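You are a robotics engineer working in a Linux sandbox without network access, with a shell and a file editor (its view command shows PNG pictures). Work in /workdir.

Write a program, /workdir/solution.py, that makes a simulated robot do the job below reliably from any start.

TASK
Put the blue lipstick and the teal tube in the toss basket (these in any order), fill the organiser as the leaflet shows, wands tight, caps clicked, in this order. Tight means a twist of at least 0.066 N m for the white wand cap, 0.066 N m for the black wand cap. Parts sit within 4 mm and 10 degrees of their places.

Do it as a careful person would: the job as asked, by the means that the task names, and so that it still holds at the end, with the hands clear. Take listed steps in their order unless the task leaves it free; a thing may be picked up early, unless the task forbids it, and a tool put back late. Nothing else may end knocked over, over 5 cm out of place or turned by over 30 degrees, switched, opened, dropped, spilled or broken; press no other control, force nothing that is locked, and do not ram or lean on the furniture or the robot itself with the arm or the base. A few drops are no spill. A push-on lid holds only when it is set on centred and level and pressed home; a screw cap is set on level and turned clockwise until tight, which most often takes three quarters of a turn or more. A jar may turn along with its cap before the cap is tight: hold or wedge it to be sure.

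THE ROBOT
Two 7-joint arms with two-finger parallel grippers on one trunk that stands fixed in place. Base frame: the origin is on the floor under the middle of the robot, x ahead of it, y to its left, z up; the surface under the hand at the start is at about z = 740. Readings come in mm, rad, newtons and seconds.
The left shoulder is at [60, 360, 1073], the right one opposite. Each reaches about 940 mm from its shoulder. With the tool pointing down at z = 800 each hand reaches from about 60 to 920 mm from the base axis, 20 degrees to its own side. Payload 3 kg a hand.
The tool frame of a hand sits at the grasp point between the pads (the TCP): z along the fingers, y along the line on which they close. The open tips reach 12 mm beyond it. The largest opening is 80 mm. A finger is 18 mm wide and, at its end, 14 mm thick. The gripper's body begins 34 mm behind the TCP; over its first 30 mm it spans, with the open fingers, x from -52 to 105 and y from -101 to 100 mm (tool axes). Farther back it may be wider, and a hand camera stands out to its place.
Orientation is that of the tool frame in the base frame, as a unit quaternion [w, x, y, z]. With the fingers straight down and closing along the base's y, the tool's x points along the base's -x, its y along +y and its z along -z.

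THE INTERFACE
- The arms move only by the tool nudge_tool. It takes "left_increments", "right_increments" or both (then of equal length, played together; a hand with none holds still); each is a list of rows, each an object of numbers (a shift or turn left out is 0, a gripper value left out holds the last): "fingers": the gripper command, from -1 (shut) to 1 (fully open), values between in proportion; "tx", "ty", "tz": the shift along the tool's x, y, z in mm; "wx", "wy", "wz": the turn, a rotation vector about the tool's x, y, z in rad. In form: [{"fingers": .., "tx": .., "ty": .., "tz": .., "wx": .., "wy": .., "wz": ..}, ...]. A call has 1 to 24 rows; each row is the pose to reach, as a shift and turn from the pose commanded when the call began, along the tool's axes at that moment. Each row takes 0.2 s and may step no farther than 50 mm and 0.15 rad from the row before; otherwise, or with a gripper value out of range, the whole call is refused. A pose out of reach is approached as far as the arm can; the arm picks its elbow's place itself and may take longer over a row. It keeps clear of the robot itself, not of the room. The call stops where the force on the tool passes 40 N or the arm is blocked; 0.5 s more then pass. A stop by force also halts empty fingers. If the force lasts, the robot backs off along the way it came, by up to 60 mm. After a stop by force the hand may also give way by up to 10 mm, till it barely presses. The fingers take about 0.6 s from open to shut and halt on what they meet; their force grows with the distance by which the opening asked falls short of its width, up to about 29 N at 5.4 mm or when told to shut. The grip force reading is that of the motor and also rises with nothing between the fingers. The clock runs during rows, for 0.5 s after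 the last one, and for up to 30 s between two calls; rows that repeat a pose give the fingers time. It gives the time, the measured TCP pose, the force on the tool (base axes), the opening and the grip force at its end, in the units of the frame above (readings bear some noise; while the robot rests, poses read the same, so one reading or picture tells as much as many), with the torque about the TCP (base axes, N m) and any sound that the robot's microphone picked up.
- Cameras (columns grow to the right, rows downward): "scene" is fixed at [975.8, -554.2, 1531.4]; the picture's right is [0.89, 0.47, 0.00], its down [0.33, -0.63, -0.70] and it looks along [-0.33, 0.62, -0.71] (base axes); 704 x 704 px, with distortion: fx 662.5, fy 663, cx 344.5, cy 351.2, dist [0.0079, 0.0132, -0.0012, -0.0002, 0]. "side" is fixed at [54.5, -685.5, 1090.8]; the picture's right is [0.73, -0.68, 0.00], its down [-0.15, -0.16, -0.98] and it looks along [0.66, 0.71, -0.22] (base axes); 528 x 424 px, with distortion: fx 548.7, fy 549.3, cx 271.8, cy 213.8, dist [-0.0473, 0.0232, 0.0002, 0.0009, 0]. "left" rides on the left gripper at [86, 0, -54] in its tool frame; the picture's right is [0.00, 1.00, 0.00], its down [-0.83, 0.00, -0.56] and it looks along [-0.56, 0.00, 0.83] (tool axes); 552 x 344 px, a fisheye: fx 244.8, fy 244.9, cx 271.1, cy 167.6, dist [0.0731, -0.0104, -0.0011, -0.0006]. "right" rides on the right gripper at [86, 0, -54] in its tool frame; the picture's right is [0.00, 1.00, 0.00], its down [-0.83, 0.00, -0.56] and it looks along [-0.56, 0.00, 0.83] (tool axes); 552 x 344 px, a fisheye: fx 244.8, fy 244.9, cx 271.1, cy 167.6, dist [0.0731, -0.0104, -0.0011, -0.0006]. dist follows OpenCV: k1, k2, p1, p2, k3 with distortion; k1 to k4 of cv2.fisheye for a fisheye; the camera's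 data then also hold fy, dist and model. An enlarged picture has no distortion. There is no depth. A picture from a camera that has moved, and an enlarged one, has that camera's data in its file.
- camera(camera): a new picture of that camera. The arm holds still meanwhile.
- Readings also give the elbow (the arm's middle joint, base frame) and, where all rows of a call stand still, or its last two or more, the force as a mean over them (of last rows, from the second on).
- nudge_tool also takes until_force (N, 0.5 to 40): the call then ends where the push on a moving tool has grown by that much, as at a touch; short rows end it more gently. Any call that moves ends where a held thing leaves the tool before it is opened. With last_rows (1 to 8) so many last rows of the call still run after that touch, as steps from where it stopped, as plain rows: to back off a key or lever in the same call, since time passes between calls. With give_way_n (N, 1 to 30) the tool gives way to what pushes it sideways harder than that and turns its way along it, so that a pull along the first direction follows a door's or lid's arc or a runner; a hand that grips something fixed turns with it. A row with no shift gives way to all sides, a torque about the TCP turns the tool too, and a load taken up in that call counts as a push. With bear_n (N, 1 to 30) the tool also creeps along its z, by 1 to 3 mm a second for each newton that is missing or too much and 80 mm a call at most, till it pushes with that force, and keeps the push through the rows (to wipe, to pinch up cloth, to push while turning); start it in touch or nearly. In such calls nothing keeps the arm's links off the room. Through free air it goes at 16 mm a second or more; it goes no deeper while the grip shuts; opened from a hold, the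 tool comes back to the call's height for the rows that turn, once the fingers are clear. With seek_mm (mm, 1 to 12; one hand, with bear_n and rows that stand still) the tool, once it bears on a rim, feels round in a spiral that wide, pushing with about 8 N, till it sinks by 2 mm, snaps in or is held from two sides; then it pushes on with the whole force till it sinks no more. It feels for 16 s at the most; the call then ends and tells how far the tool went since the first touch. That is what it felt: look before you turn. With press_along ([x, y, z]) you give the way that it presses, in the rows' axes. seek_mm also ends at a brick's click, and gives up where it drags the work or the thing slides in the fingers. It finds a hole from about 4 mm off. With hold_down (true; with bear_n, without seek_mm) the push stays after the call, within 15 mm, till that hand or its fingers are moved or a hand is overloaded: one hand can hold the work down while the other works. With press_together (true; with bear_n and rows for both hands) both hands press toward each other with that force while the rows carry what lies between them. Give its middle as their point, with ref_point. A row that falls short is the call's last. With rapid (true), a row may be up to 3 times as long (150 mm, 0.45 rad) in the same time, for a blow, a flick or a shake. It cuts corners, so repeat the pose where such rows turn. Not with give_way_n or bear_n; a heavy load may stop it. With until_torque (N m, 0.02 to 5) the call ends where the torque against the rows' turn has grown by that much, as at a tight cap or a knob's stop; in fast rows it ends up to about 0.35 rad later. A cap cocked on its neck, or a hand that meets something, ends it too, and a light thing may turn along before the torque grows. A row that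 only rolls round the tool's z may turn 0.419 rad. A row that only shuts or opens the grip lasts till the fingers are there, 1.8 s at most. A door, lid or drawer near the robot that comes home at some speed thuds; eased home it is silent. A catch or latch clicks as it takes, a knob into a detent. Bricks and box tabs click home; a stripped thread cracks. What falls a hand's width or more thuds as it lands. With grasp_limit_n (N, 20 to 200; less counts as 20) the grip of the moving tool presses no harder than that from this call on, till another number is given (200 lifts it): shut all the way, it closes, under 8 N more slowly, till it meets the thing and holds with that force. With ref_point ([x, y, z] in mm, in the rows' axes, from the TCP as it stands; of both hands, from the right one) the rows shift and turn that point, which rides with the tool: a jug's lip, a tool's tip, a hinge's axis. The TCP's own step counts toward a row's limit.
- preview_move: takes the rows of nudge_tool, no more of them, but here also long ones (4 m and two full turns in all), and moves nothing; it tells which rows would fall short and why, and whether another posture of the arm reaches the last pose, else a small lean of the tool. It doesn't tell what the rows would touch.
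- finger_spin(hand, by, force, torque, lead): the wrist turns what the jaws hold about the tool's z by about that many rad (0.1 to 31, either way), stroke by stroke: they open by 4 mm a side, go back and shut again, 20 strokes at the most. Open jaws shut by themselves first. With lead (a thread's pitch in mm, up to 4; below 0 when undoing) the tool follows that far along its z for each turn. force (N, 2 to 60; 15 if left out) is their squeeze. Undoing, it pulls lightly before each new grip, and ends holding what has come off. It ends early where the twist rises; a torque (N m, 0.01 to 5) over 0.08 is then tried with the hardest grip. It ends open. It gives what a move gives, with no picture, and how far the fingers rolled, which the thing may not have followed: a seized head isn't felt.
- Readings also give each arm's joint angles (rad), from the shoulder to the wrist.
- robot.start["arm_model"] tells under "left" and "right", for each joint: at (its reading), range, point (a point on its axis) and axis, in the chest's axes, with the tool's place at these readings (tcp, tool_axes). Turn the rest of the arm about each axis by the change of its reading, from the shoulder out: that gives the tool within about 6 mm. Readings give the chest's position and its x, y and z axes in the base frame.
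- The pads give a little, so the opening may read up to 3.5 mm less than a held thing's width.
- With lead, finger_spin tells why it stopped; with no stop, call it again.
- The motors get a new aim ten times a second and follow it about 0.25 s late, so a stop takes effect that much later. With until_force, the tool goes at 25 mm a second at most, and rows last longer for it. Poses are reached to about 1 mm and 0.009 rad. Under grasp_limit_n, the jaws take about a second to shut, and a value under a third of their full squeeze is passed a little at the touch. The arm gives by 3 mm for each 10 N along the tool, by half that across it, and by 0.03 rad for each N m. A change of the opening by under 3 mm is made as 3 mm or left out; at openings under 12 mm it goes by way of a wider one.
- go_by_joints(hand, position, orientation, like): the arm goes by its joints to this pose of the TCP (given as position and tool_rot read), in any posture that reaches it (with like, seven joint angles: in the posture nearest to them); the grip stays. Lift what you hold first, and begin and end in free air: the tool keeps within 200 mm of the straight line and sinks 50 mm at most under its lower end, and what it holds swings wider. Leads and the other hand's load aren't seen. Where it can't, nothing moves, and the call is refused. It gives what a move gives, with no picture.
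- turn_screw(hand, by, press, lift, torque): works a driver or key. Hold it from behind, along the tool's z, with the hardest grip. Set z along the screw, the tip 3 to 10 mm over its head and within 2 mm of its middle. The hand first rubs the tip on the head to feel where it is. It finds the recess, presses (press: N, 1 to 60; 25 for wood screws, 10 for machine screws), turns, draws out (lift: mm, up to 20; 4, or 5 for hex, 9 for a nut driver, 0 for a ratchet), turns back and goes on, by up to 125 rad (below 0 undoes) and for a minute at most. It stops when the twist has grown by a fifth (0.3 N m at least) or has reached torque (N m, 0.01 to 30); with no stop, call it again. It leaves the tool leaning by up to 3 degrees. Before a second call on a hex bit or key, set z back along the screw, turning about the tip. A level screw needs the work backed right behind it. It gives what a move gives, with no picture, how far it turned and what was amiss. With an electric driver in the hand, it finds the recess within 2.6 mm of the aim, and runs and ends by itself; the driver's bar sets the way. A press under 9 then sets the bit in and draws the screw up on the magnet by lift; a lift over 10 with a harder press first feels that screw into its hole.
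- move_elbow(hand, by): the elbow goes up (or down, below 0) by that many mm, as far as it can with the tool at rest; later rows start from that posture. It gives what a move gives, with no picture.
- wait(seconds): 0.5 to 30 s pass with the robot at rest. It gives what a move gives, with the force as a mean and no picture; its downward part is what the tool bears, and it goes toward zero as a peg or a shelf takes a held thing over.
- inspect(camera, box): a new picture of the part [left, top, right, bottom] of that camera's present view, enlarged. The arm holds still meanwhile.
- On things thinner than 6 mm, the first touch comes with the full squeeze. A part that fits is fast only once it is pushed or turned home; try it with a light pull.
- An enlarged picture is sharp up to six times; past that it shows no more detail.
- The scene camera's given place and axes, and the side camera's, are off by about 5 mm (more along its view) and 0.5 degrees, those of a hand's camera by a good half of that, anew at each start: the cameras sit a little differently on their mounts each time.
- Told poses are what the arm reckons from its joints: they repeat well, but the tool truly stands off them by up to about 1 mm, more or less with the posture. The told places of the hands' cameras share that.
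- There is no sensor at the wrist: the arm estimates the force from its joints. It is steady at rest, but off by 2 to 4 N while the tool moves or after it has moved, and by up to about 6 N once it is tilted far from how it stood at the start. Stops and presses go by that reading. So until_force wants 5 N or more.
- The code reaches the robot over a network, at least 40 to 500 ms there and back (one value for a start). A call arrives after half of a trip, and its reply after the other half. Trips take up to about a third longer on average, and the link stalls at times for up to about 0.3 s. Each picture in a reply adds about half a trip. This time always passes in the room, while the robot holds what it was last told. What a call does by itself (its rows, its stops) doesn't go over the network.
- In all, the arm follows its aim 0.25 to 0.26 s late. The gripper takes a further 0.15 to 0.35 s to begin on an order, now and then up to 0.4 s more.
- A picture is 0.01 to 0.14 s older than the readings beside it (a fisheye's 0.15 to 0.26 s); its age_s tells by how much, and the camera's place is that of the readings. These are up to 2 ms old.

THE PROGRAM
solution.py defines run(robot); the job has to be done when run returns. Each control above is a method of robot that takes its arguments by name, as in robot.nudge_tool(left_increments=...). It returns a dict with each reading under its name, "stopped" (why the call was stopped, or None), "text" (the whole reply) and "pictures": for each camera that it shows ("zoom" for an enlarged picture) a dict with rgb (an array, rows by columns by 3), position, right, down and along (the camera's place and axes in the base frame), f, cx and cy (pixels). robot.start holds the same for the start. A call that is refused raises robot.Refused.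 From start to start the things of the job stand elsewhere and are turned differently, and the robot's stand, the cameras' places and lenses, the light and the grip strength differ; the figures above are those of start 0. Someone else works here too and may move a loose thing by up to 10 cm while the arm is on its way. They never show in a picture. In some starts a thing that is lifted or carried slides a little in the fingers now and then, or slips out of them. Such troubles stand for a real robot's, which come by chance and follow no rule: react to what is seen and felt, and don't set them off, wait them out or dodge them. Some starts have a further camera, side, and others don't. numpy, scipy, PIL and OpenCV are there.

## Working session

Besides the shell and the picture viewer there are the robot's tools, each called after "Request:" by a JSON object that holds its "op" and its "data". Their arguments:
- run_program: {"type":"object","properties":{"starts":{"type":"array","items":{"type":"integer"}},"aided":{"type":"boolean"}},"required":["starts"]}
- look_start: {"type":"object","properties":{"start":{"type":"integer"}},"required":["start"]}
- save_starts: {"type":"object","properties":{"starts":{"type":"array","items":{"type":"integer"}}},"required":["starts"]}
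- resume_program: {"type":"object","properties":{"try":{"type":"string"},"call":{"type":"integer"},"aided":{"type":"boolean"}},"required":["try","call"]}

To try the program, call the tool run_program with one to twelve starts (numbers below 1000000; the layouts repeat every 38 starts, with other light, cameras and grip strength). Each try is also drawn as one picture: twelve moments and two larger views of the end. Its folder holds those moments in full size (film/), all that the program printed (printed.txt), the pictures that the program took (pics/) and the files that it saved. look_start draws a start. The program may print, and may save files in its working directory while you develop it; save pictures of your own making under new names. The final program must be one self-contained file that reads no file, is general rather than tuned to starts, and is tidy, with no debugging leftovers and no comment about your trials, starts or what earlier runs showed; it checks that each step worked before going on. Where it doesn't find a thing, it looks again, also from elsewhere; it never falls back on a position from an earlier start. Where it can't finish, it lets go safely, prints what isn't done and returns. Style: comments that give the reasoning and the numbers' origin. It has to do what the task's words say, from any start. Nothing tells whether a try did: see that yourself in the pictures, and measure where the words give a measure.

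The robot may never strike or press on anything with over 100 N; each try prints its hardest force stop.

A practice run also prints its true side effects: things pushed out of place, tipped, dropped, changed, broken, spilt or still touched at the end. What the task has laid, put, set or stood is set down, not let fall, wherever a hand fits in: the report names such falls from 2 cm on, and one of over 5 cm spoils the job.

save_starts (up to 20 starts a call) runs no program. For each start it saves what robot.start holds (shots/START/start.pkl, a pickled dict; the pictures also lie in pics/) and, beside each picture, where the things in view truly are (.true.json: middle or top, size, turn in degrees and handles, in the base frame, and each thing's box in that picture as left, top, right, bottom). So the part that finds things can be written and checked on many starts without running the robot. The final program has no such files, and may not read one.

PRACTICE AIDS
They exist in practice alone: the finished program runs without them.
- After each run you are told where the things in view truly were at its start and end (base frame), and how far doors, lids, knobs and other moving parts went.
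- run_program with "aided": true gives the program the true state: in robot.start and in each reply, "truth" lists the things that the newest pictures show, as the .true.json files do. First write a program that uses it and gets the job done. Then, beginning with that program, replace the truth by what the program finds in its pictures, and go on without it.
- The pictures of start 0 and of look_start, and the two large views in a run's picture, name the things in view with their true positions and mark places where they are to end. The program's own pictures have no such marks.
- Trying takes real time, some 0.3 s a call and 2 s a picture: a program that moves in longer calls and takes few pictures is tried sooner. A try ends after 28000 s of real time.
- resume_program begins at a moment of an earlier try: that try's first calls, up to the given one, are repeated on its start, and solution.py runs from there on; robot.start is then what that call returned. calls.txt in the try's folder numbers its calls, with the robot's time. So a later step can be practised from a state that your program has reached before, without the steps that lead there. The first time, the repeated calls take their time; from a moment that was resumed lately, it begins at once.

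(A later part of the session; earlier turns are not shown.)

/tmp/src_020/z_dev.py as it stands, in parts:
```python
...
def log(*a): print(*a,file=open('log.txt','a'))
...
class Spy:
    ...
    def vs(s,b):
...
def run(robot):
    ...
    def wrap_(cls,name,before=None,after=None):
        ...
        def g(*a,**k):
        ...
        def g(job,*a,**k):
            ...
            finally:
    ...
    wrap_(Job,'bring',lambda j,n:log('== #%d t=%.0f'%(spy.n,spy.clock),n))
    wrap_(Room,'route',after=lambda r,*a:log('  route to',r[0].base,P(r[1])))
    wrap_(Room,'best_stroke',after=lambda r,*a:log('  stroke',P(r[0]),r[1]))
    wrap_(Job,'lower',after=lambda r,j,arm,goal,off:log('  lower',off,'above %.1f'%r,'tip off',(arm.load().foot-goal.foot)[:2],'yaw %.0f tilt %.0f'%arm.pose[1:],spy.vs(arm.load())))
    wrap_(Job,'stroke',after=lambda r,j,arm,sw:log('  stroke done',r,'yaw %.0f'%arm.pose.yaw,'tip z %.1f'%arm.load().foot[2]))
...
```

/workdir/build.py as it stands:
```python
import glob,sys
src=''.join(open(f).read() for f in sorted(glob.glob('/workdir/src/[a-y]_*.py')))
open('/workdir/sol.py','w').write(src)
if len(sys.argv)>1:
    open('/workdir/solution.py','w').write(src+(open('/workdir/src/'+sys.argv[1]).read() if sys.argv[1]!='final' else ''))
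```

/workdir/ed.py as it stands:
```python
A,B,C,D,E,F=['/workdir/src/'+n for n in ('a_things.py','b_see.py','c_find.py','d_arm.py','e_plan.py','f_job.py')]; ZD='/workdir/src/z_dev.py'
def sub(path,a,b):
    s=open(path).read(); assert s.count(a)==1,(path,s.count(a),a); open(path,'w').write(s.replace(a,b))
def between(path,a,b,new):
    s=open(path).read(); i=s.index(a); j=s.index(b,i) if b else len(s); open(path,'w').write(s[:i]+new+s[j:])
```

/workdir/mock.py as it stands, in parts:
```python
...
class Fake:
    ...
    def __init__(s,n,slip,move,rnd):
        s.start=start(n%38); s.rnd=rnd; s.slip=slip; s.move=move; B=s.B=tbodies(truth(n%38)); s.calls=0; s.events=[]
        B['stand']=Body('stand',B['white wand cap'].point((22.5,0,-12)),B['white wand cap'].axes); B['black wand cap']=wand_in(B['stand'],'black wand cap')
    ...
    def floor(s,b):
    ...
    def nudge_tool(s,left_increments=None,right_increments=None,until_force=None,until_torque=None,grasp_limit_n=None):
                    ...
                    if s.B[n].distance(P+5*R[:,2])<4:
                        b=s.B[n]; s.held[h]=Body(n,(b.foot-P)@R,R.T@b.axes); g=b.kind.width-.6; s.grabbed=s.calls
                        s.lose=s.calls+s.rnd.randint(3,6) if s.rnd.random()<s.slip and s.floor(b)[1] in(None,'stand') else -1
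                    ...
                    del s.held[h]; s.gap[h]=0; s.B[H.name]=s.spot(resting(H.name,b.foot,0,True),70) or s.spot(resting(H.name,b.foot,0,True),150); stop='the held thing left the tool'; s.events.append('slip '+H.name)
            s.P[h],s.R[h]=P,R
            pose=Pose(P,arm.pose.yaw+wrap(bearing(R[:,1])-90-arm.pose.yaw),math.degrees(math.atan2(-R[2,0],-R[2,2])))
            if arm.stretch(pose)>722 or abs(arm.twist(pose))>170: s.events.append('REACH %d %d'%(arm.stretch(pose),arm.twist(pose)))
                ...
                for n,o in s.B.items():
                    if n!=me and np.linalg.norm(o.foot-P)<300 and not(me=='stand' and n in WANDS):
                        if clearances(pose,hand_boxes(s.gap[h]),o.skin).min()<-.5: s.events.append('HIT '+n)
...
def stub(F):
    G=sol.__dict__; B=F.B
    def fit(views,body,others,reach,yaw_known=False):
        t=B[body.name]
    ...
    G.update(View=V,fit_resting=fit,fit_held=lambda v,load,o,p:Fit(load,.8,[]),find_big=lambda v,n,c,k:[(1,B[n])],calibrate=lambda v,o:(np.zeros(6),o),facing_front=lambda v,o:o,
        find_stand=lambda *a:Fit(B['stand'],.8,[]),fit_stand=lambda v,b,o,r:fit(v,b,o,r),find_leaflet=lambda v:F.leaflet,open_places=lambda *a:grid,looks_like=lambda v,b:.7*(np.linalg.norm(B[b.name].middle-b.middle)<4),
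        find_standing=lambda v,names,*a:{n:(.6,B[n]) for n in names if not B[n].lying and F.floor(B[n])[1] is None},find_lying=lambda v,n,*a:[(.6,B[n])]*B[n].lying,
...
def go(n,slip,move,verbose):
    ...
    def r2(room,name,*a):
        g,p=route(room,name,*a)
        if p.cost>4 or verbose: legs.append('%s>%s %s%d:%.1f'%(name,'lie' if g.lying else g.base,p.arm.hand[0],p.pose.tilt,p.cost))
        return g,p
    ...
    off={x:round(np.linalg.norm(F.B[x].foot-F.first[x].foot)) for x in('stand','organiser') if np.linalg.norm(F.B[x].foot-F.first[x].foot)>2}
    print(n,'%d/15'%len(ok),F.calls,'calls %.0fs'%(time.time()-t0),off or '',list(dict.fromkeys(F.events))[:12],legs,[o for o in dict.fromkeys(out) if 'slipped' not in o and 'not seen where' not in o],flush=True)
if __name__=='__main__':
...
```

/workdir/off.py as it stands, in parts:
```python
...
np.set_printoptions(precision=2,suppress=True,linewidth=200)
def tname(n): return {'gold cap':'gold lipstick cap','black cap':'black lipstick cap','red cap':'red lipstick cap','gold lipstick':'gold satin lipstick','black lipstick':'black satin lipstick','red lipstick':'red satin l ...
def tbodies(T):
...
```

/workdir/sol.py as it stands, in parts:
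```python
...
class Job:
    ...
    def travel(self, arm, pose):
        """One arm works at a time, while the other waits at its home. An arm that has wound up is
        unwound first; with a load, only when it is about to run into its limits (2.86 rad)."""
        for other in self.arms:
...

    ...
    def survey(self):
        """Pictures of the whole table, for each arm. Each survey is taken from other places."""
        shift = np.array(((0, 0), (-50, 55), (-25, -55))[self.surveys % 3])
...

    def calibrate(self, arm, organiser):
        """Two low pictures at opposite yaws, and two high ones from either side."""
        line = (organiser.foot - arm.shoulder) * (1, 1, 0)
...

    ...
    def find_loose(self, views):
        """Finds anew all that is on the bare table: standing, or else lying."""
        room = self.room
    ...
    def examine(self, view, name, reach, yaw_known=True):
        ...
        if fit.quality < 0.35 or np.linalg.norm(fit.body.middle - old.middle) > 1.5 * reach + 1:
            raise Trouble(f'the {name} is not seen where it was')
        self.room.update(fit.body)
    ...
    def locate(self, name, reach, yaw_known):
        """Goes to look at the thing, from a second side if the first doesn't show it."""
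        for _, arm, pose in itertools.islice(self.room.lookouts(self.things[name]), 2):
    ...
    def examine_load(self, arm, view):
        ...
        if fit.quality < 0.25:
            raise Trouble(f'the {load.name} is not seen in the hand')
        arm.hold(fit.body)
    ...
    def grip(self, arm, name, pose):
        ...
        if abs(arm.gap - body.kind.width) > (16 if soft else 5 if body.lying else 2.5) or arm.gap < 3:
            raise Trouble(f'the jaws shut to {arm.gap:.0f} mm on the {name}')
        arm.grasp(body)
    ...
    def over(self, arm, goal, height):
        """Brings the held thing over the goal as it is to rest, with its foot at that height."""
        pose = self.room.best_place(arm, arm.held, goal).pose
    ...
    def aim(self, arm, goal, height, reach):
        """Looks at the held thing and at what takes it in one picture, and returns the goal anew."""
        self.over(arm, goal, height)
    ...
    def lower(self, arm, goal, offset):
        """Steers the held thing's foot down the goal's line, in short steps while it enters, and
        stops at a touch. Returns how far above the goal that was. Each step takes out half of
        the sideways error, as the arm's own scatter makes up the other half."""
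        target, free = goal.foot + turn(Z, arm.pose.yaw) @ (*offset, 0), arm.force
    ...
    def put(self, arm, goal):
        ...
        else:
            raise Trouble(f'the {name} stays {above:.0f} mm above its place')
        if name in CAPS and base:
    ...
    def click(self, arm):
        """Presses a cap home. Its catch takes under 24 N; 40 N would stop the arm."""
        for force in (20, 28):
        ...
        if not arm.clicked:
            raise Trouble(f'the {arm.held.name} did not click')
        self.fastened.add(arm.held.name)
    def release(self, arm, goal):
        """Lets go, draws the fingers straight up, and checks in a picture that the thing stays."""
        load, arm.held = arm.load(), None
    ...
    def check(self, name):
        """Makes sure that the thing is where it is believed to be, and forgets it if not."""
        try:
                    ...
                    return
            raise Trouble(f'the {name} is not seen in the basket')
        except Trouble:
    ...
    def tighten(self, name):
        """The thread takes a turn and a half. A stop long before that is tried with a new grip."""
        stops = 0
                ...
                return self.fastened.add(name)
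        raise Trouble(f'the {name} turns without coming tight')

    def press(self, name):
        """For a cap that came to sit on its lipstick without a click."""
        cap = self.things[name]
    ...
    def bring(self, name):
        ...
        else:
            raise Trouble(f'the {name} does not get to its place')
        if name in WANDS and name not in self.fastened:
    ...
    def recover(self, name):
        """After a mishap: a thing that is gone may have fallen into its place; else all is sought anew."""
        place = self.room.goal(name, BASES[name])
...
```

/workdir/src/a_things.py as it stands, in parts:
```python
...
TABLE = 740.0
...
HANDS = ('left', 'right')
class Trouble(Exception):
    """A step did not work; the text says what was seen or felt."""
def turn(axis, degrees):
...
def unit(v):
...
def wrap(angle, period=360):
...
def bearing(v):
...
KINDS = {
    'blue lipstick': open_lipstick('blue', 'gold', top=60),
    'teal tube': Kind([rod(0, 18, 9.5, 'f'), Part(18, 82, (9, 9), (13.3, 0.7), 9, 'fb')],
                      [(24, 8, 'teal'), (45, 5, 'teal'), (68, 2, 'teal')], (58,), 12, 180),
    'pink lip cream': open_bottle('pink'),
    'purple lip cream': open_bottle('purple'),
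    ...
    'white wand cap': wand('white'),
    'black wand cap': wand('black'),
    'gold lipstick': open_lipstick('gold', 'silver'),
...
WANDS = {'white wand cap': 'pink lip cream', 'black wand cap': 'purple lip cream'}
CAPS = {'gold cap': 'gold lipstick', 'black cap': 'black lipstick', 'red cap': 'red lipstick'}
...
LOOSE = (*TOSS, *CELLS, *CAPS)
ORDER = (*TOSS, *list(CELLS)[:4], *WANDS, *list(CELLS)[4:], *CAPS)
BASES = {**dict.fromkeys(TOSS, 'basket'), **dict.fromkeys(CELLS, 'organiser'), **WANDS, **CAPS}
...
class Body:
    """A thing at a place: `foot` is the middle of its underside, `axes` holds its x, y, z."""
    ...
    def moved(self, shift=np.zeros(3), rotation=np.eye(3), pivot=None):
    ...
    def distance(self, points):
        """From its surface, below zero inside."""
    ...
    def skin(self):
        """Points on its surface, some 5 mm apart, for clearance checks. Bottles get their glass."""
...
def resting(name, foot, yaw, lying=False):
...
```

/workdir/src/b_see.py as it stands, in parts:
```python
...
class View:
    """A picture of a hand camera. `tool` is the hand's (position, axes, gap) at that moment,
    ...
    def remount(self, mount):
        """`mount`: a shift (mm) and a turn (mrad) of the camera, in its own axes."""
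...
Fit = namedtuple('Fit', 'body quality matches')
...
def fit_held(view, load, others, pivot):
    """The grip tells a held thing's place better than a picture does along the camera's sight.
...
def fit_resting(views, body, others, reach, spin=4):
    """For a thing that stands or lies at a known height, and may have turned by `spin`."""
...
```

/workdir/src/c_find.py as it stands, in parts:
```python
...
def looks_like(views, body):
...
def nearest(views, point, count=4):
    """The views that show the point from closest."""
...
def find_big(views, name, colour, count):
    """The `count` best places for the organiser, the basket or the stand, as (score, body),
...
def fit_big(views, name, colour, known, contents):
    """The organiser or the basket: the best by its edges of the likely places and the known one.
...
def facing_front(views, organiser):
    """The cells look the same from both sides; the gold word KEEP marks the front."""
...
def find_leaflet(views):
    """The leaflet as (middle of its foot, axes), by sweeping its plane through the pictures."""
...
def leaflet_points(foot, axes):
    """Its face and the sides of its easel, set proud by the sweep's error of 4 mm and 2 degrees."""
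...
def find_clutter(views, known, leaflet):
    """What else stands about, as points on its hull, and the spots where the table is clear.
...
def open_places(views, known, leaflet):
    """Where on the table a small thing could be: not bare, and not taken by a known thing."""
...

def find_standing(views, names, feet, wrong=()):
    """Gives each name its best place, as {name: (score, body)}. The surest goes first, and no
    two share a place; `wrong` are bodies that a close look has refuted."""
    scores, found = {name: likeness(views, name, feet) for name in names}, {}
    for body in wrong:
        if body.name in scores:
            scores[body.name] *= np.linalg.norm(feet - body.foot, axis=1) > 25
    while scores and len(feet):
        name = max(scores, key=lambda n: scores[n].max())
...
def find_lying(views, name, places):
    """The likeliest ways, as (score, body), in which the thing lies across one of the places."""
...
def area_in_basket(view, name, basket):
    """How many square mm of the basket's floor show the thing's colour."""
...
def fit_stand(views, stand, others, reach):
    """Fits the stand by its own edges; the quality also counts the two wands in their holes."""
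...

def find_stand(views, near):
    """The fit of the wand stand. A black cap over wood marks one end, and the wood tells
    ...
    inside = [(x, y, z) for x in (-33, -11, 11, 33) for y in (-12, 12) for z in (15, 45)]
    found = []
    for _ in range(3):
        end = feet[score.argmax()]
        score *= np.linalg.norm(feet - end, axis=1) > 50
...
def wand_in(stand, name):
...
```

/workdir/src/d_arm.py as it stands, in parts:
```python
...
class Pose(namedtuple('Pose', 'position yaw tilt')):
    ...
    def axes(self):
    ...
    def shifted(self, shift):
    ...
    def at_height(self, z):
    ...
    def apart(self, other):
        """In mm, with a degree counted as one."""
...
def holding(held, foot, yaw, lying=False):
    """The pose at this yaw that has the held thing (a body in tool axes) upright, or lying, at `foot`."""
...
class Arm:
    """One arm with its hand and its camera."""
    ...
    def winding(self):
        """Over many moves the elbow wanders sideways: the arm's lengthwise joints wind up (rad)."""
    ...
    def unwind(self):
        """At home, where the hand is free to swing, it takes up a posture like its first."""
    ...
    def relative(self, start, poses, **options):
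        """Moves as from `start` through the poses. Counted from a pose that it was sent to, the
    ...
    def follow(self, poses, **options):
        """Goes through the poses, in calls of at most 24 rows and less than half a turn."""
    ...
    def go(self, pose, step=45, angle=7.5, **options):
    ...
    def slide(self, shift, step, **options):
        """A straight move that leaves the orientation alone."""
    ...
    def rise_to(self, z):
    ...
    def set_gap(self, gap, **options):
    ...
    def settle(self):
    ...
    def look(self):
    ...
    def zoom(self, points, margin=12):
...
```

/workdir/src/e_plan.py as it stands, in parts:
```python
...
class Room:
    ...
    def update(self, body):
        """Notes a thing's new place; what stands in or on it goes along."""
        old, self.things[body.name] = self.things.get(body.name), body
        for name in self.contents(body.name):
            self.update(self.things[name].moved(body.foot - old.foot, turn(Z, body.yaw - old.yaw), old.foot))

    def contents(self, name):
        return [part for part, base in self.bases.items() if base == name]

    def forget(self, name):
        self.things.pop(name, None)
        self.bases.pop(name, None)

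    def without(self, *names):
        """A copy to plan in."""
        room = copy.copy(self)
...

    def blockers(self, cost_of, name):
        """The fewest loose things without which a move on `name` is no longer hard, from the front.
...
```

```bash
cd /workdir && cat > src/f_job.py <<'EOF'


# ----------------------------------------------------------------------------- the job
# Where the hands look from, as (x, y, yaw) at 260 over the table. Between them they see every
# part of the table from several sides, and past the hand's own fingers.
SURVEY = {'left': ((470, 130, 0), (700, 130, 0), (750, 330, -90), (750, 330, 90), (700, 440, 0), (470, 440, 0)),
          'right': ((470, -270, 0), (700, -270, 0), (750, -150, -90), (750, -150, 90), (700, -30, 0), (470, -30, 0))}
TOUCH = 6    # N: the lightest touch that stands out of the force reading's noise
HIGH = 125   # a foot this far over the table passes over the filled organiser (111)
PITCH = 2.4  # of the wands' thread
PLAY = 18    # a bottle can turn this far in its cell, either way
# Where a thing catches on a rim it is tried beside that place, in steps about as wide as its
# play: farther along the camera's sight, since a picture tells that direction least well.
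PROBES = ((0, 0), (0.9, 0), (-0.9, 0), (0.45, 0.8), (-0.45, -0.8), (0.45, -0.8), (-0.45, 0.8),
          (1.8, 0), (-1.8, 0), (0, 1.6), (0, -1.6), (2.7, 0), (-2.7, 0))


class Job:
    def __init__(self, robot):
        self.failures = Trouble, robot.Refused
        self.arms = [Arm(robot, hand) for hand in HANDS]
        self.active = self.arms[0]
        self.room = Room(self.arms)
        self.things = self.room.things
        self.unsure = True     # the table has to be looked over before the next step
        self.surveys = 0
        self.dragged = False
        self.turned = dict.fromkeys(WANDS, 0.0)
        self.fastened = set()  # the wands that are tight and the caps that have clicked
        self.done = []

    # ------------------------------------------------------------------------- moving
    def park(self, arm):
        if arm.pose.apart(arm.home) > 20:
            arm.follow(self.room.way(arm, arm.home))

    def travel(self, arm, pose):
        """One arm works at a time, while the other waits at its home. An arm that has wound up is
        unwound first; with a load, only when it is about to run into its limits (2.86 rad)."""
        for other in self.arms:
            if other is not arm:
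                self.park(other)
        self.active = arm
        if arm.winding() > (2.3 if arm.held else 1.3) and arm.pose.apart(pose) > 100:
            self.park(arm)
            arm.unwind()
        arm.follow(self.room.way(arm, pose))

    # ------------------------------------------------------------------------- finding
    def survey(self):
        """Pictures of the whole table, for each arm. Each survey is taken from other places."""
        shift = np.array(((0, 0), (-50, 55), (-25, -55))[self.surveys % 3])
        self.surveys += 1
        views = []
        for arm in self.arms:
            arm.set_gap(80)
            taken = []
            for *place, yaw in SURVEY[arm.hand]:
                self.travel(arm, Pose(np.r_[place + shift, TABLE + 260], yaw, 0))
                taken.append(arm.look())
            arm.white = np.median([view.picture['rgb'][60:220:4, 100:450:4] for view in taken], (0, 1, 2))  # mostly table
            views.append([View(view.picture, view.tool, arm.white, arm.mount) for view in taken])
        return views

    def calibrate(self, arm, organiser):
        """Two low pictures at opposite yaws, and two high ones from either side."""
        line = (organiser.foot - arm.shoulder) * (1, 1, 0)
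        over = organiser.foot - unit(line) * max(10, np.linalg.norm(line) - 730)
        views, spread = [], (60, 70, 80)[self.surveys % 3]
        for yaw, aside, height in ((-spread, 0, 200), (0, -spread, 260), (0, spread, 260), (spread, 0, 200)):
            self.travel(arm, Pose(over + aside * np.cross(Z, unit(line)) + height * Z, bearing(line) + yaw, 0))
            views.append(arm.zoom(organiser.skin, 8))
        arm.mount, organiser = calibrate(views, organiser)
        return facing_front(views, organiser)

    def look_around(self):
        """Finds all things anew. The first survey also calibrates the cameras."""
        surveys = self.survey()
        views, room = sum(surveys, []), self.room
        if 'organiser' not in self.things:
            _, organiser = find_big(views, 'organiser', 'marble', 1)[0]
            for arm, taken in reversed(list(zip(self.arms, surveys))):
                organiser = self.calibrate(arm, organiser)
                for view in taken:
                    view.remount(arm.mount)
            room.update(organiser)
            room.leaflet = find_leaflet(views)
            room.sheet = leaflet_points(*room.leaflet)
            room.bases.update(dict.fromkeys(WANDS, 'stand'))
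        for name, colour in (('organiser', 'marble'), ('basket', 'grey')):
            contents = [self.things[part] for part in room.contents(name)]
            room.renew(fit_big(views, name, colour, self.things.get(name), contents))
        if room.bases.get('black wand cap') == 'stand':  # the stand is told by this cap, which leaves it last
            room.renew(find_stand(views, self.things['organiser'].foot, self.things.get('stand')))
        self.find_loose(views)

    def find_loose(self, views):
        """Finds anew all that is on the bare table: standing, or else lying."""
        room = self.room
        names = [name for name in ORDER if name not in room.bases]
        for name in names:
            room.forget(name)
        places = open_places(views, room.others(), room.leaflet)
        for name, (score, body) in find_standing(views, [name for name in names if name not in WANDS], places).items():
            fit = fit_resting(nearest(views, body.foot), body, room.others(), 4, spin=180)
            if score > 0.15:
                room.update(fit.body)
        for name in names:
            if name not in self.things:
                places = open_places(views, room.others(), room.leaflet)
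                fits = [fit_resting(nearest(views, body.middle), body, room.others(), 5, spin=16)
                        for score, body in find_lying(views, name, places)[:4] if score > 0.1]
                if fits:
                    room.update(max(fits, key=lambda fit: fit.quality * looks_like(views, fit.body)).body)
        room.clutter, room.clear = find_clutter(views, room.others(), room.leaflet)

    def examine(self, view, name, reach, spin=4):
        """Fits a resting thing in a close picture, and notes its place. A thing in a cell keeps
        the yaw that the jaws gave it, which is truer than what shows of it there."""
        old, load = self.things[name], [arm.load() for arm in self.arms if arm.held]
        spin *= self.room.bases.get(name) != 'organiser'
        fit = fit_resting([view], old, self.room.others(name) + load, reach, spin)
        if fit.quality < 0.35 or np.linalg.norm(fit.body.middle - old.middle) > 1.5 * reach + 1:
            raise Trouble(f'the {name} is not seen where it was')
        self.room.update(fit.body)
        return fit.body

    def locate(self, name, reach, spin=180):
        """Goes to look at the thing, from a second side if the first doesn't show it."""
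        for _, arm, pose in itertools.islice(self.room.lookouts(self.things[name]), 2):
            self.travel(arm, pose)
            with contextlib.suppress(Trouble):
                return self.examine(arm.zoom(self.things[name].skin, 30), name, reach, spin)
        raise Trouble(f'the {name} is not seen where it was')

    def examine_load(self, arm, view):
        load = arm.load()
        fit = fit_held(view, load, self.room.others(), arm.pose.position)
        if fit.quality < 0.25:
            raise Trouble(f'the {load.name} is not seen in the hand')
        arm.hold(fit.body)

    # ------------------------------------------------------------------------- taking
    def approach(self, name, plan, gap):
        """Hovers over a planned pose, and returns it as corrected by a last close look."""
        (_, arm, pose), body = plan, self.things[name]
        arm.set_gap(gap)
        self.travel(arm, pose.at_height(body.skin[:, 2].max() + 25))
        seen = self.examine(arm.zoom(body.skin, 15), name, 4)
        spin = wrap(seen.yaw - body.yaw)
        return Pose(seen.foot + turn(Z, spin) @ (pose.position - body.foot), pose.yaw + spin, pose.tilt)

    def grip(self, name, plan, gap=None, force=200):
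        """Comes straight down on the thing by touch, shuts the jaws on it with at most that force,
        and tells whether they are on its flats."""
        arm = plan.arm
        if not arm:
            raise Trouble(f'no hand can get at the {name}')
        gap = gap or opening(self.things[name], plan.pose)
        pose = self.approach(name, plan, gap)
        arm.go(pose.at_height(arm.pose.position[2] - 2))
        arm.go(pose, step=5, until_force=TOUCH + 2)
        arm.set_gap(0, grasp_limit_n=force)
        arm.settle()
        if not 3 < arm.gap < gap - 4:
            raise Trouble(f'the jaws shut to {arm.gap:.0f} mm on the {name}')
        square = arm.grasp(self.things[name])
        self.room.forget(name)
        return square

    def move(self, name, leg):
        """Carries the thing over the leg that the function `leg` plans for it."""
        self.locate(name, 8)
        goal, plan = leg(name)
        square = self.grip(name, plan, force=20 if name == 'teal tube' else 200)  # the tube is soft
        arm = plan.arm
        arm.rise_to(arm.pose.position[2] + (55 if name in WANDS else 20))  # gently off the table, or out of the stand
        self.put(arm, goal if square or goal.base in (None, 'basket') else self.room.resting_place(name))

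    def clear_way(self, name, cost_of):
        for blocker in self.room.blockers(name, cost_of):
            self.move(blocker, self.room.aside)

    def drag_organiser(self):
        plan, gap, shift = self.room.best_hook()
        arm, pose = plan.arm, self.approach('organiser', plan, gap)
        for offset in PROBES:
            arm.go(pose.shifted(turn(Z, pose.yaw) @ (*offset, 14)))
            arm.slide((pose.position[2] - arm.pose.position[2]) * Z, 1.5, until_force=TOUCH)
            if arm.pose.position[2] < pose.position[2] + 3:
                break
        else:
            raise Trouble('the fingers do not go into the cells')
        self.dragged, start = True, arm.pose.position
        arm.slide(shift, 3)
        self.room.update(self.things['organiser'].moved((arm.pose.position - start) * (1, 1, 0)))
        arm.slide(-1.5 * unit(shift), 1)  # off the cells' walls
        arm.rise_to(pose.position[2] + 40)
        self.locate('organiser', 8, spin=12)

    # ------------------------------------------------------------------------- putting
    def over(self, arm, goal, yaw, height):
        """Brings the held thing over the goal as it is to rest, with its foot at that height."""
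        pose = holding(arm.held, goal.foot, yaw if goal.yaw is None else yaw + wrap(goal.yaw - yaw, 90), goal.lying)
        # High up, a tilted hand keeps back along its fingers, so that its camera sees the goal.
        back = pose.axes[:, 2] / pose.axes[2, 2] if pose.tilt > 0 and height >= TABLE + HIGH else Z
        self.travel(arm, pose.shifted((height - goal.foot[2]) * back))

    def aim(self, arm, base, reach):
        """Looks at the held thing and at what takes it in one picture, and returns the goal anew."""
        view = arm.zoom(np.vstack([arm.load().skin, self.things[base].skin]), 10 + 2 * reach)
        self.examine_load(arm, view)
        self.examine(view, base, reach)
        return self.room.goal(arm.held.name, base)

    def lower(self, arm, goal, offset):
        """Steers the held thing's foot down the goal's line, in short steps while it enters, and
        stops at a touch. Returns how far above the goal that was. Each step takes out half of
        the sideways error, as the arm's own scatter makes up the other half."""
        target, free = goal.foot + turn(Z, arm.pose.yaw) @ (*offset, 0), arm.force
        for step in range(20):
            left = target - arm.load().foot
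            above = arm.load().foot[2] - goal.entry
            if goal.base in (None, 'basket') or above < -5:
                arm.slide((left[2] - 8) * Z, 3, until_force=TOUCH)
                break
            reply = arm.slide(np.r_[left[:2] * (0.5 if step else 1), -max(2.5, above / 3)], 1.5, until_force=TOUCH)
            if reply['stopped'] or arm.force - free > TOUCH:  # a short call can end before its stop acts
                break
        return arm.load().foot[2] - goal.foot[2]

    def put(self, arm, goal):
        name, base = arm.held.name, self.things.get(goal.base)
        pose = self.room.best_place(arm, arm.held, goal).pose
        if not pose:
            raise Trouble(f'the hand has no room to put the {name}')
        hover = 9 + (base.foot[2] + base.height if base else goal.foot[2] + 20)
        # A first look from high up, and where the fit is close a second from just over the rim.
        looks = [(TABLE + HIGH, 8), (hover, 3)][:{None: 0, 'stand': 0, 'basket': 1}.get(goal.base, 2)]
        for height, reach in looks:
            self.over(arm, goal, pose.yaw, height)
            goal = self.aim(arm, goal.base, reach)
        self.over(arm, goal, pose.yaw, hover)
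        arm.clicked = False
        for offset in PROBES:
            above = self.lower(arm, goal, offset)
            if above < (8 if base else 25):  # every rim is 20 or more above its floor
                break
            arm.rise_to(arm.pose.position[2] + max(3, goal.entry + 6 - arm.load().foot[2]))
        else:
            raise Trouble(f'the {name} stays {above:.0f} mm above its place')
        if name in CAPS and base:
            self.click(arm)
        self.release(arm, goal)

    def release(self, arm, goal):
        """Lets go, draws the fingers straight up, and checks in a picture that the thing stays."""
        load, arm.held = arm.load(), None
        body = self.things[load.name] = resting(load.name, (*load.foot[:2], goal.foot[2]), load.yaw, goal.lying)
        if goal.base:
            self.room.bases[load.name] = goal.base
        arm.set_gap(arm.gap + 1 + RELEASE)
        arm.rise_to(body.skin[:, 2].max() + 28)
        if goal.base != 'basket':
            with contextlib.suppress(Trouble):
                return self.examine(arm.zoom(body.skin, 15), load.name, 3)
        self.check(load.name)

    def check(self, name):
        """Makes sure that the thing is where it is believed to be, and forgets it if not."""
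        try:
            if self.room.bases.get(name) != 'basket':
                return self.locate(name, 3)
            basket = self.things['basket']
            for _, arm, pose in itertools.islice(self.room.lookouts(basket), 3):
                self.travel(arm, pose)
                if area_in_basket(arm.zoom(basket.skin), name, basket) > 30:  # a tenth of the lipstick's end
                    return
            raise Trouble(f'the {name} is not seen in the basket')
        except Trouble:
            self.room.forget(name)
            raise

    # ------------------------------------------------------------------------- fastening
    def click(self, arm):
        """Presses a cap home. Its catch takes under 24 N; 40 N would stop the arm."""
        for force in (20, 28):
            if not arm.clicked:
                arm.slide(-14 * Z, 1.5, until_force=force)
        if not arm.clicked:
            raise Trouble(f'the {arm.held.name} did not click')
        self.fastened.add(arm.held.name)

    def press(self, name):
        """For a cap that came to sit on its lipstick without a click."""
        goal = self.room.goal(name, CAPS[name])
        plan = self.room.best_grip(self.things[name], goal)
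        self.grip(name, plan)
        plan.arm.clicked = False
        self.click(plan.arm)
        self.release(plan.arm, goal)

    def stroke(self, arm, sweep):
        """Turns the held cap clockwise by up to `sweep`, and tells whether it came tight: then the
        bottle turns along until its cell stops it, and is turned back square afterwards.
        The twist read is off by up to 0.2 N m, so 0.3 is asked for, twice at the same angle. From
        0.4 on the square cap pries the jaws apart, a mm for 5 degrees, which spares the thread."""
        start, foot, gap, wall = arm.pose, arm.load().foot, arm.gap, None

        def roll(by, **options):
            angles = start.yaw - arm.pose.yaw + np.linspace(0, by, 7 + int(by > 14) * 2)
            poses = [holding(arm.held, foot - PITCH * angle / 360 * Z, start.yaw - angle) for angle in angles]
            return arm.relative(poses[0], poses[1:], **options)['stopped']

        arm.slide(-0.7 * Z, 1)  # a light push, so that the thread takes
        for _ in range(30):
            left = sweep - start.yaw + arm.pose.yaw
            if left < 2 and wall is None:
                break
            stopped = roll(min(25, left) if wall is None else 14, until_torque=0.3)
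            pried = max(arm.gap - gap, 0)
            before, wall = wall, arm.pose.yaw + 5 * pried if stopped or pried > 0.8 else None
            if wall is not None:
                tight = before is not None and abs(wall - before) < 2.5
                roll(arm.pose.yaw - wall - (PLAY if tight else 8))
                if tight:
                    return True
        return False

    def tighten(self, name):
        """The thread takes a turn and a half. A stop long before that is tried with a new grip."""
        stops = 0
        while self.turned[name] < 1100:
            plan, sweep = self.room.best_stroke(self.things[name], self.active)
            self.grip(name, plan, KINDS[name].width + REGRIP, force=20)
            arm, yaw = plan.arm, plan.arm.pose.yaw
            stops = stops + 1 if self.stroke(arm, sweep) else 0
            self.turned[name] += max(yaw - arm.pose.yaw, 20)
            seat = self.room.goal(name, WANDS[name])
            self.release(arm, seat._replace(foot=seat.foot - PITCH * min(self.turned[name] / 360, 1.5) * Z))
            if stops > (self.turned[name] < 450):
                return self.fastened.add(name)
        raise Trouble(f'the {name} turns without coming tight')

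    # ------------------------------------------------------------------------- the whole
    def prepare(self):
        """Drags the organiser nearer, once, if the hands could hardly work where it stands, and
        sets aside what they could hardly get at later."""
        if not self.dragged and self.room.organiser_is_awkward():
            self.clear_way('organiser', lambda room: room.best_hook()[0].cost)
            if self.room.best_hook()[0].arm:
                self.drag_organiser()
        for name in self.room.hemmed_in():
            self.move(name, self.room.aside)

    def bring(self, name):
        for _ in range(4):
            if name not in self.things:
                raise Trouble(f'the {name} is not found')
            if self.room.bases.get(name) == BASES[name]:
                break
            self.clear_way(name, lambda room: room.route(name)[1].cost)
            self.move(name, self.room.route)
        else:
            raise Trouble(f'the {name} does not get to its place')
        if name in WANDS and name not in self.fastened:
            self.tighten(name)
        if name in CAPS and name not in self.fastened:
            self.press(name)

    def clear_hand(self):
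        """Leaves the hand empty and above everything. A thing that has reached its place stays
        there, since it may be fast already; any other is set down."""
        arm = self.active
        with contextlib.suppress(Trouble):  # it may turn out here that the hand is empty
            arm.settle()
        if not arm.held:
            arm.set_gap(max(arm.gap + RELEASE, 24))
            return arm.rise_to(TABLE + 200)
        name = arm.held.name
        if BASES[name] in self.things:
            goal = self.room.goal(name, BASES[name])
            if np.linalg.norm(arm.load().foot - goal.foot) < 9:
                return self.release(arm, goal)
        arm.rise_to(TABLE + 200)
        self.put(arm, self.room.resting_place(name))

    def recover(self, name=None):
        """After a mishap: a thing that is gone may have fallen into its place; else all is sought anew."""
        hand = self.active.pose.position
        self.clear_hand()
        if name and name not in self.things and BASES[name] in self.things:
            place = self.room.goal(name, BASES[name])
            if np.linalg.norm((hand - place.foot)[:2]) < 90:
                self.things[name], self.room.bases[name] = resting(name, place.foot, place.yaw or 0), place.base
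                with contextlib.suppress(Trouble):
                    return self.check(name)
        self.look_around()

    def persist(self, step, *name):
        """Tries a step up to six times, and tells whether it worked."""
        for _ in range(6):
            try:
                if self.unsure:
                    self.recover(*name)
                self.unsure = False
                step(*name)
                return True
            except self.failures as trouble:
                print(f'Looking again: {trouble}.')
                self.unsure = True
        return False

    def work(self):
        """The steps have an order, so the first that can't be done ends the work."""
        self.persist(self.prepare)
        for name in ORDER:
            if not self.persist(self.bring, name):
                break
            self.done.append(name)

    def withdraw(self):
        """Leaves both hands empty and at home. What can't be put anywhere else is set down
        straight below the hand, by touch."""
        arm = self.active
        with contextlib.suppress(*self.failures):
            self.clear_hand()
        with contextlib.suppress(*self.failures):
            if arm.held:
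                arm.slide((TABLE - 10 - arm.load().foot[2]) * Z, 10, until_force=TOUCH)
                arm.held = None
                self.clear_hand()
            for arm in self.arms:
                self.park(arm)


def run(robot):
    job = Job(robot)
    try:
        job.work()
    finally:
        job.withdraw()
        missing = [name for name in ORDER if name not in job.done]
        print(f"Not done: {', '.join(missing)}." if missing else 'All is in its place.')
EOF
python - <<'EOF'
from ed import *
sub(E,'''        old, self.things[body.name] = self.things.get(body.name), body
        for name in self.contents(body.name):
            self.update(self.things[name].moved(body.foot - old.foot, turn(Z, body.yaw - old.yaw), old.foot))
''','''        old, self.things[body.name] = self.things.get(body.name), body
        if self.bases.get(body.name) == 'stand':
            self.holes[body.name] = Goal('stand', body.foot, body.yaw, TABLE + self.things['stand'].height)
        for name in self.contents(body.name):
            self.update(wand_in(body, name) if body.name == 'stand' else
                        self.things[name].moved(body.foot - old.foot, turn(Z, body.yaw - old.yaw), old.foot))

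    def renew(self, fit):
        """Takes a survey's word for a big thing only if it is new or has moved: close looks are truer."""
        old = self.things.get(fit.body.name)
        if not old or np.linalg.norm(old.skin - fit.body.skin, axis=1).max() > 6:
            self.update(fit.body)
''')
sub(E,"def blockers(self, cost_of, name):","def blockers(self, name, cost_of):")
sub(C,'''def find_stand(views, near):''','''def find_stand(views, near, known):''')
sub(C,'''    found = []
    for _ in range(3):
        end =''','''    found = [fit_stand(nearest(views, known.foot), known, [], 4)] if known else []
    for _ in range(3):
        end =''')
sub(C,"def find_standing(views, names, feet, wrong=()):","def find_standing(views, names, feet):")
sub(C,'''two share a place; `wrong` are bodies that a close look has refuted."""''','''two share a place."""''')
sub(C,'''    for body in wrong:
        if body.name in scores:
            scores[body.name] *= np.linalg.norm(feet - body.foot, axis=1) > 25
''','')
EOF
cat dev.py off.py | head -120; grep -h "lower" runs/020_start1/log.txt | head -30
```

```text
import json,glob,pickle,numpy as np,cv2
def truth(s):
    d={}
    for f in glob.glob(f'/workdir/shots/{s}/pics/*.true.json'):
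        for t in json.load(open(f))['things']: d[t['name']]=t
    return d
def start(s): return pickle.load(open(f'/workdir/shots/{s}/start.pkl','rb'))
def loadpic(path):
    p=json.load(open(path.replace('.png','.json')))
    p={k:(np.array(v) if isinstance(v,list) else v) for k,v in p.items()}
    p['rgb']=cv2.imread(path)[...,::-1].copy()
    return p
def proj(p,X):
    X=np.asarray(X,float); d=X-p['position']
    c=np.stack([d@p['right'],d@p['down'],d@p['along']],-1)
    fy=p.get('fy',p['f'])
    if p.get('model')=='fisheye':
        r=np.hypot(c[...,0],c[...,1])+1e-9; th=np.arctan2(r,c[...,2]); k=p['dist']
        t=th*(1+k[0]*th**2+k[1]*th**4+k[2]*th**6+k[3]*th**8)
        x=c[...,0]*t/r; y=c[...,1]*t/r
    else:
        x=c[...,0]/c[...,2]; y=c[...,1]/c[...,2]
        if 'dist' in p:
            k1,k2,p1,p2,k3=p['dist']; r2=x*x+y*y; g=1+k1*r2+k2*r2**2+k3*r2**3
            x,y=x*g+2*p1*x*y+p2*(r2+2*x*x), y*g+p1*(r2+2*y*y)+2*p2*x*y
    return np.stack([p['f']*x+p['cx'],fy*y+p['cy']],-1)
def plane(p,O,ex,ey,xr,yr,k,grid=10,gain=1.3):
    u,v=np.meshgrid(xr[0]+np.arange(int((xr[1]-xr[0])*k))/k,yr[1]-np.arange(int((yr[1]-yr[0])*k))/k)
    X=np.asarray(O)+u[...,None]*np.asarray(ex)+v[...,None]*np.asarray(ey)
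    q=proj(p,X).astype(np.float32)
    im=cv2.convertScaleAbs(cv2.remap(p['rgb'][...,::-1].copy(),q[...,0],q[...,1],cv2.INTER_CUBIC),alpha=gain)
    if grid:
        o=im.copy()
        for t in range(-1500,1500,grid):
            x=int(round((t-xr[0])*k)); y=int(round((yr[1]-t)*k))
            cv2.line(o,(x,0),(x,5000),(0,255,0),1); cv2.line(o,(0,y),(5000,y),(0,255,0),1)
        im=cv2.addWeighted(im,.75,o,.25,0)
        for t in range(-1500,1500,grid):
            x=int(round((t-xr[0])*k)); y=int(round((yr[1]-t)*k))
            cv2.putText(im,str(t),(x,im.shape[0]-3),0,.35,(0,255,255)); cv2.putText(im,str(t),(0,y),0,.35,(0,255,255))
    return im
def data(path):
    d=pickle.load(open(path+'/data.pkl','rb'))
    for r in d['rec']: r['pic']['rgb']=cv2.imdecode(r['pic']['rgb'],1)
    return d
import sys,time,pickle,glob,numpy as np,cv2
import sol; from sol import *
from dev import data,truth,loadpic
from mont import mont
np.set_printoptions(precision=2,suppress=True,linewidth=200)
def tname(n): return {'gold cap':'gold lipstick cap','black cap':'black lipstick cap','red cap':'red lipstick cap','gold lipstick':'gold satin lipstick','black lipstick':'black satin lipstick','red lipstick':'red satin lipstick','green lipstick':'green satin lipstick','organiser':'marble organiser','basket':'toss basket'}.get(n,n)
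def tbodies(T):
    B={}
    for n in KINDS:
        t=T.get(tname(n))
        if t: B[n]=Body(n,[*(t.get('centre') or t['top'])[:2],t['foot_top_z'][0] if 'foot_top_z' in t else 740],turn(Z,t['yaw']))
    return B
def overlay(v,bodies,others=(),k=1,flip=True):
    im=cv2.convertScaleAbs(cv2.resize(v.picture['rgb'][...,::-1],None,fx=k,fy=k,interpolation=cv2.INTER_CUBIC),alpha=1.25)
    for b,c in zip(bodies,[(0,255,0),(255,128,0),(0,0,255),(255,0,255)]*9):
        p,t=visible_edges(v,b,[o for o in others if o.name!=b.name])
        for q in v.project(p): cv2.circle(im,tuple(np.rint(((q+.5)*k-.5)*8).astype(int)),8,c,-1,cv2.LINE_AA,3)
    return im[::-1,::-1].copy() if flip else im
def oldviews(f):
    M=pickle.load(open('mounts.pkl','rb')); d=data(f); W={}
    for h in HANDS:
        W[h]=np.median(np.concatenate([r['pic']['rgb'][60:220:4,100:450:4].reshape(-1,3) for r in d['rec'] if r['kind']=='survey' and r['hand']==h]),0)
    for r in d['rec']: r['v']=View(r['pic'],(*r['pose'],80),W[r['hand']],M[f,r['hand']])
    return d
def newviews(f,cal=True):
    d=data(f); M=pickle.load(open('mounts.pkl','rb'))
    W={h:np.median(np.concatenate([r['pic']['rgb'][60:220:4,100:450:4].reshape(-1,3) for r in d['rec'] if r['kind']=='survey' and r['hand']==h]),0) for h in HANDS}
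    for r in d['rec']: r['v']=View(r['pic'],r['tool'],W[r['hand']],M.get((f,r['hand']),np.zeros(6)) if cal else np.zeros(6))
    return d
  lower (0, 0) above -0.1 tip off [ 0.1 -0.2] yaw -100 tilt 1 err [-0.8 -0.1 -0.1] dyaw -0 ttilt 1
  lower (0, 0) above 0.6 tip off [ 0.3 -0.3] yaw 90 tilt 0 err [-0.  -0.1  0.6] dyaw 0 ttilt 0
  lower (0, 0) above -0.3 tip off [ 0.8 -0.2] yaw -60 tilt 20 err [ 0.4 -1.7 -0.3] dyaw 1 ttilt 0
  lower (0, 0) above -0.2 tip off [-0.  -0.1] yaw -25 tilt 0 err [-0.5 -0.7 -0.2] dyaw -0 ttilt 1
  lower (0, 0) above 0.2 tip off [ 0.2 -0.2] yaw -25 tilt -0 err [-0.4 -0.7  0.2] dyaw 0 ttilt 0
  lower (0, 0) above -0.3 tip off [-0.1 -0.8] yaw -25 tilt -0 err [-0.5  0.4 -0.3] dyaw -0 ttilt 1
  lower (0, 0) above 0.8 tip off [ 0.9 -0.4] yaw 65 tilt 36 err [0.6 1.7 0.8] dyaw 1 ttilt 1
  lower (0, 0) above -1.4 tip off [ 0.5 -0.2] yaw 155 tilt -10 err [-0.5  0.7 -0.7] dyaw -0 ttilt 0
  lower (0, 0) above -0.6 tip off [ 0.1 -0.1] yaw 65 tilt 19 
  lower (0, 0) above 0.4 tip off [0.7 0.1] yaw -140 tilt -19 err [-0.4 -1.7  0.4] dyaw -0 ttilt 0
  lower (0, 0) above -0.3 tip off [ 0.6 -0.1] yaw 80 tilt 35 err [ 0.4  1.2 -0.3] dyaw -0 ttilt 0
  lower (0, 0) above 0.1 tip off [ 0.1 -0.1] yaw 70 tilt 26 err [ 0.  -1.5  0.1] dyaw -0 ttilt 1
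  lower (0, 0) above 0.4 tip off [0.5 0.1] yaw 70 tilt 25 err [0.9 1.6 0.4] dyaw 0 ttilt 0
  lower (0, 0) above 22.1 tip off [-0.2  0.2] yaw 60 tilt 10 err [0.1 0.9 0.1] dyaw 0 ttilt 0
  lower (0.8, 0) above 1.3 tip off [1.2 0.3] yaw 60 tilt 10 err [ 0.6  0.  -0.7] dyaw -0 ttilt 0
  lower (0, 0) above 1.6 tip off [ 0.5 -0.4] yaw -120 tilt -1 err [ 0.7 -1.4  0.6] dyaw 0 ttilt 1
  lower (0, 0) above 1.1 tip off [ 0.5 -0.4] yaw -70 tilt 0 err [ 0.1 -1.5 -0.9] dyaw 0 ttilt 1
```

```bash
cd /workdir && python - <<'EOF'
from ed import *
between(F,"    def stroke(self, arm, sweep):","    def tighten(self, name):",'''    def stroke(self, arm, sweep):
        """Turns the held cap clockwise by up to `sweep`, and tells whether it came tight: then the
        bottle turns along until its cell stops it, and is turned back square afterwards.
        The twist read is off by up to 0.2 N m, so 0.3 is asked for, twice at the same angle. At
        about 0.4 the square cap pries the jaws apart instead, a mm for every 5 degrees."""
        start, foot, gap, wall = arm.pose, arm.load().foot, arm.gap, -math.inf

        def turned():
            return start.yaw - arm.pose.yaw

        def roll(to, **options):
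            angles = np.linspace(turned(), to, int(abs(to - turned()) / 3) + 3)
            poses = [holding(arm.held, foot - PITCH * angle / 360 * Z, start.yaw - angle) for angle in angles]
            return arm.relative(poses[0], poses[1:], **options)['stopped']

        arm.slide(-0.7 * Z, 1)  # a light push, so that the thread takes
        for _ in range(30):
            end = max(sweep, wall + 6)
            if turned() > end - 2:
                break
            stopped = roll(min(turned() + 20, end), until_torque=0.3)
            pried = max(arm.gap - gap, 0)
            met = turned() - 5 * pried
            if pried > 1 or stopped and abs(met - wall) < 2.5:
                roll(met - PLAY)
                return True
            if stopped and met > wall:
                wall = met
                roll(wall - 8)
        return False

''')
M='/workdir/mock.py'
sub(M,"def fit(views,body,others,reach,yaw_known=False):","def fit(views,body,others,reach,spin=4):")
sub(M,"find_stand=lambda *a:Fit(B['stand'],.8,[]),","find_stand=lambda *a:Fit(B['stand'],.8,[]),fit_big=lambda v,n,*a:Fit(B[n],.8,[]),")
sub(M,"            s.P[h],s.R[h]=P,R\n","""            hooked=h not in s.held and s.B['organiser'].distance(s.P[h]+10*R[:,2])<0 or h not in s.held and s.B['organiser'].distance(P+10*R[:,2])<0
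            if hooked and abs(P[2]-s.P[h][2])<.3:
                s.B['organiser']=s.B['organiser'].moved((P-s.P[h])*(1,1,0))
                for n,o in s.B.items():
                    if n!='organiser' and s.B['organiser'].distance(o.skin).min()<0: s.events.append('DRAGHIT '+n)
            s.P[h],s.R[h]=P,R
""")
sub(M,"if n!=me and np.linalg.norm(o.foot-P)<300 and not(me=='stand' and n in WANDS):","if n!=me and np.linalg.norm(o.foot-P)<300 and not(me=='stand' and n in WANDS) and not(n=='organiser' and not me and s.B[n].distance(P+14*R[:,2])<0 and not any(s.floor(b)[1]=='organiser' for k,b in s.B.items() if k in LOOSE)):")
sub(M,"if p.cost>4 or verbose: legs","if room is F.job.room and p.arm and (p.cost>4 or verbose): legs")
sub(M,"if 'slipped' not in o and 'not seen where' not in o]","if 'slipped' not in o and 'not seen where' not in o and 'All is' not in o]")
sub(M,"s.B[n]; s.held[h]=Body(n,(b.foot-P)@R,R.T@b.axes); g=b.kind.width-.6; s.grabbed=s.calls","s.B[n]; s.held[h]=Body(n,(b.foot-P)@R,R.T@b.axes); g=b.kind.width-.6; s.grabbed=s.calls; s.grips.append(n)")
sub(M,"s.calls=0; s.events=[]","s.calls=0; s.events=[]; s.grips=[]")
sub(M,"list(dict.fromkeys(F.events))[:12],legs,","list(dict.fromkeys(F.events))[:12],'extra',[g for g in dict.fromkeys(F.grips) if F.grips.count(g)>1 and g not in WANDS],list(dict.fromkeys(legs)),")
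sub(ZD,"wrap_(Room,'route',after=lambda r,*a:log('  route to',r[0].base,P(r[1])))","wrap_(Job,'grip',lambda j,n,p,*a,**k:log('  grip',n,P(p)),lambda r,j,n,p,*a,**k:log('  gripped',r,p.arm.gap))\n    wrap_(Job,'put',lambda j,arm,g:log('  put to',g.base,g.foot))\n    wrap_(Job,'drag_organiser',lambda j:log('  drag',j.things['organiser'].foot),lambda r,j:log('  dragged',j.things['organiser'].foot,spy.vs(j.things['organiser'])))\n    wrap_(Room,'renew',lambda room,f:log('  renew',f.body.name,'q %.2f'%f.quality,spy.vs(f.body)))")
sub(ZD,"    wrap_(Room,'best_stroke',after=lambda r,*a:log('  stroke',P(r[0]),r[1]))\n","")
EOF
export OMP_NUM_THREADS=1; python build.py; (python mock.py 1 5 16 28 > o1.txt 2>&1 &) ; python mock.py 7 34 29 23 > o2.txt 2>&1; sleep 20; cat o1.txt o2.txt
```

```text
Still running in the background as job /tmp/bash_jobs.1000/aa80c2d6deff (pid 3862).
```

```bash
cd /workdir && cat o1.txt o2.txt; ps aux | grep mock | head
```

```text
1 15/15 731 calls 119s  [] extra ['teal tube'] [] []
5 15/15 750 calls 120s {'organiser': 45} ['REACH 722 73', 'REACH 722 72'] extra ['teal tube', 'gold cap'] [] []
16 15/15 756 calls 92s {'organiser': 45} [] extra [] ['pink lip cream>organiser l35:4.5', 'white wand cap>pink lip cream l47:5.0'] []
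28 15/15 822 calls 129s {'organiser': 45} ['REACH 725 -72'] extra ['purple lip cream', 'gold lipstick'] ['gold lipstick>None l0:4.4', 'black lipstick>organiser l10:4.3'] []
7 4/15 442 calls 283s {'organiser': 45} [] extra [] [] ['Looking again: no hand can get at the purple lip cream.', 'Not done: purple lip cream, brown lip cream, white wand cap, black wand cap, gold lipstick, black lipstick, red lipstick, green lipstick, gold cap, black cap, red cap.']
34 15/15 743 calls 180s  [] extra ['teal tube', 'purple lip cream'] ['purple lip cream>None r25:8.1'] []
29 15/15 814 calls 99s  [] extra ['gold lipstick', 'teal tube'] [] []
agent     3886  0.0  0.0   4320  2628 ?        S    11:12   0:00 grep mock
```

```bash
cd /workdir && sleep 30; cat o2.txt | tail -1; cat t26.py; cat top.py; python top.py 7 23
```

```text
29 15/15 814 calls 99s  [] extra ['gold lipstick', 'teal tube'] [] []
from t24 import *
F,R0=room(28)
for sh in (0,44):
  R=Room(R0.arms); R.sheet=R0.sheet; R.things.update({n:R0.things[n] for n in('stand','basket')},organiser=R0.things['organiser'].moved(-sh*X))
  for name in ORDER[2:]:
    g=R.goal(name,BASES[name]); b=resting(name,g.foot,g.yaw or 0)
    if 'lipstick' in name:
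        pts=R.nearby(g.foot,name); best=(-99,)
        for arm in R.arms:
          for grip in b.kind.grips:
            for tilt in range(-46,48,2):
                for ahead in(0,7):
                    h=in_hand(name,grip,tilt,ahead)
                    for yaw in range(-270,270,3):
                        p=holding(h,b.foot,yaw)
                        if arm.reaches(p):
                            c=clearances(p,hand_boxes(20),pts)
                            if c[6:].min()>best[0]: best=(round(c[6:].min(),1),arm.hand,'grip',grip,'tilt',tilt,'ahead',ahead,'yaw',yaw,'str',round(arm.stretch(p)),round(arm.stretch(p.shifted(110*Z))),c)
        print(sh,name,g.foot,best,flush=True)
    R.things[name]=b
from mock import *
from mont import mont
def plot(B,sheet,title):
    im=np.full((800,720,3),235,np.uint8); f=lambda p:(int(520-p[1]*.9),int(800-(p[0]-250)*.95))
    col={'blue':(255,0,0),'teal':(160,160,0),'pink':(200,120,255),'purple':(200,0,150),'orange':(0,130,255),'brown':(40,80,130),'white':(255,255,255),'black':(0,0,0),'gold':(0,190,220),'red':(0,0,255),'green':(0,130,0),'organiser':(170,170,220),'basket':(120,120,120),'stand':(80,150,200)}
    for p in sheet[::3]: cv2.circle(im,f(p),1,(150,150,150),-1)
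    for n,b in sorted(B.items(),key=lambda x:x[0] not in('organiser','basket','stand')):
        cv2.fillConvexPoly(im,cv2.convexHull(np.array([f(p) for p in b.skin])),col[n.split()[0]])
        if n in CAPS: cv2.putText(im,'c',f(b.foot+(5,-12,0)),0,.6,(0,0,0))
    for n,c in CELLS.items(): cv2.circle(im,f(B['organiser'].point((*c,0))),6,col[n.split()[0]],1)
    for s in(1,-1): cv2.circle(im,f((60,360*s)),int(800*.92),(0,180,0),1)
    cv2.putText(im,title,(10,30),0,1,(0,0,0),2); return im[:660]
if __name__=='__main__':
    ims=[]
    for n in sys.argv[1:]:
        F=Fake(int(n),0,0,None); ims.append(plot(F.B,F.sheet,n)); print(n,F.B['organiser'].foot.round(),round(F.B['organiser'].yaw),F.leaflet[0].round())
    mont(ims,3,620)
7 [803. 186. 740.] 4 [914. 196. 740.]
23 [543. 197. 740.] -167 [866.  70. 740.]
```

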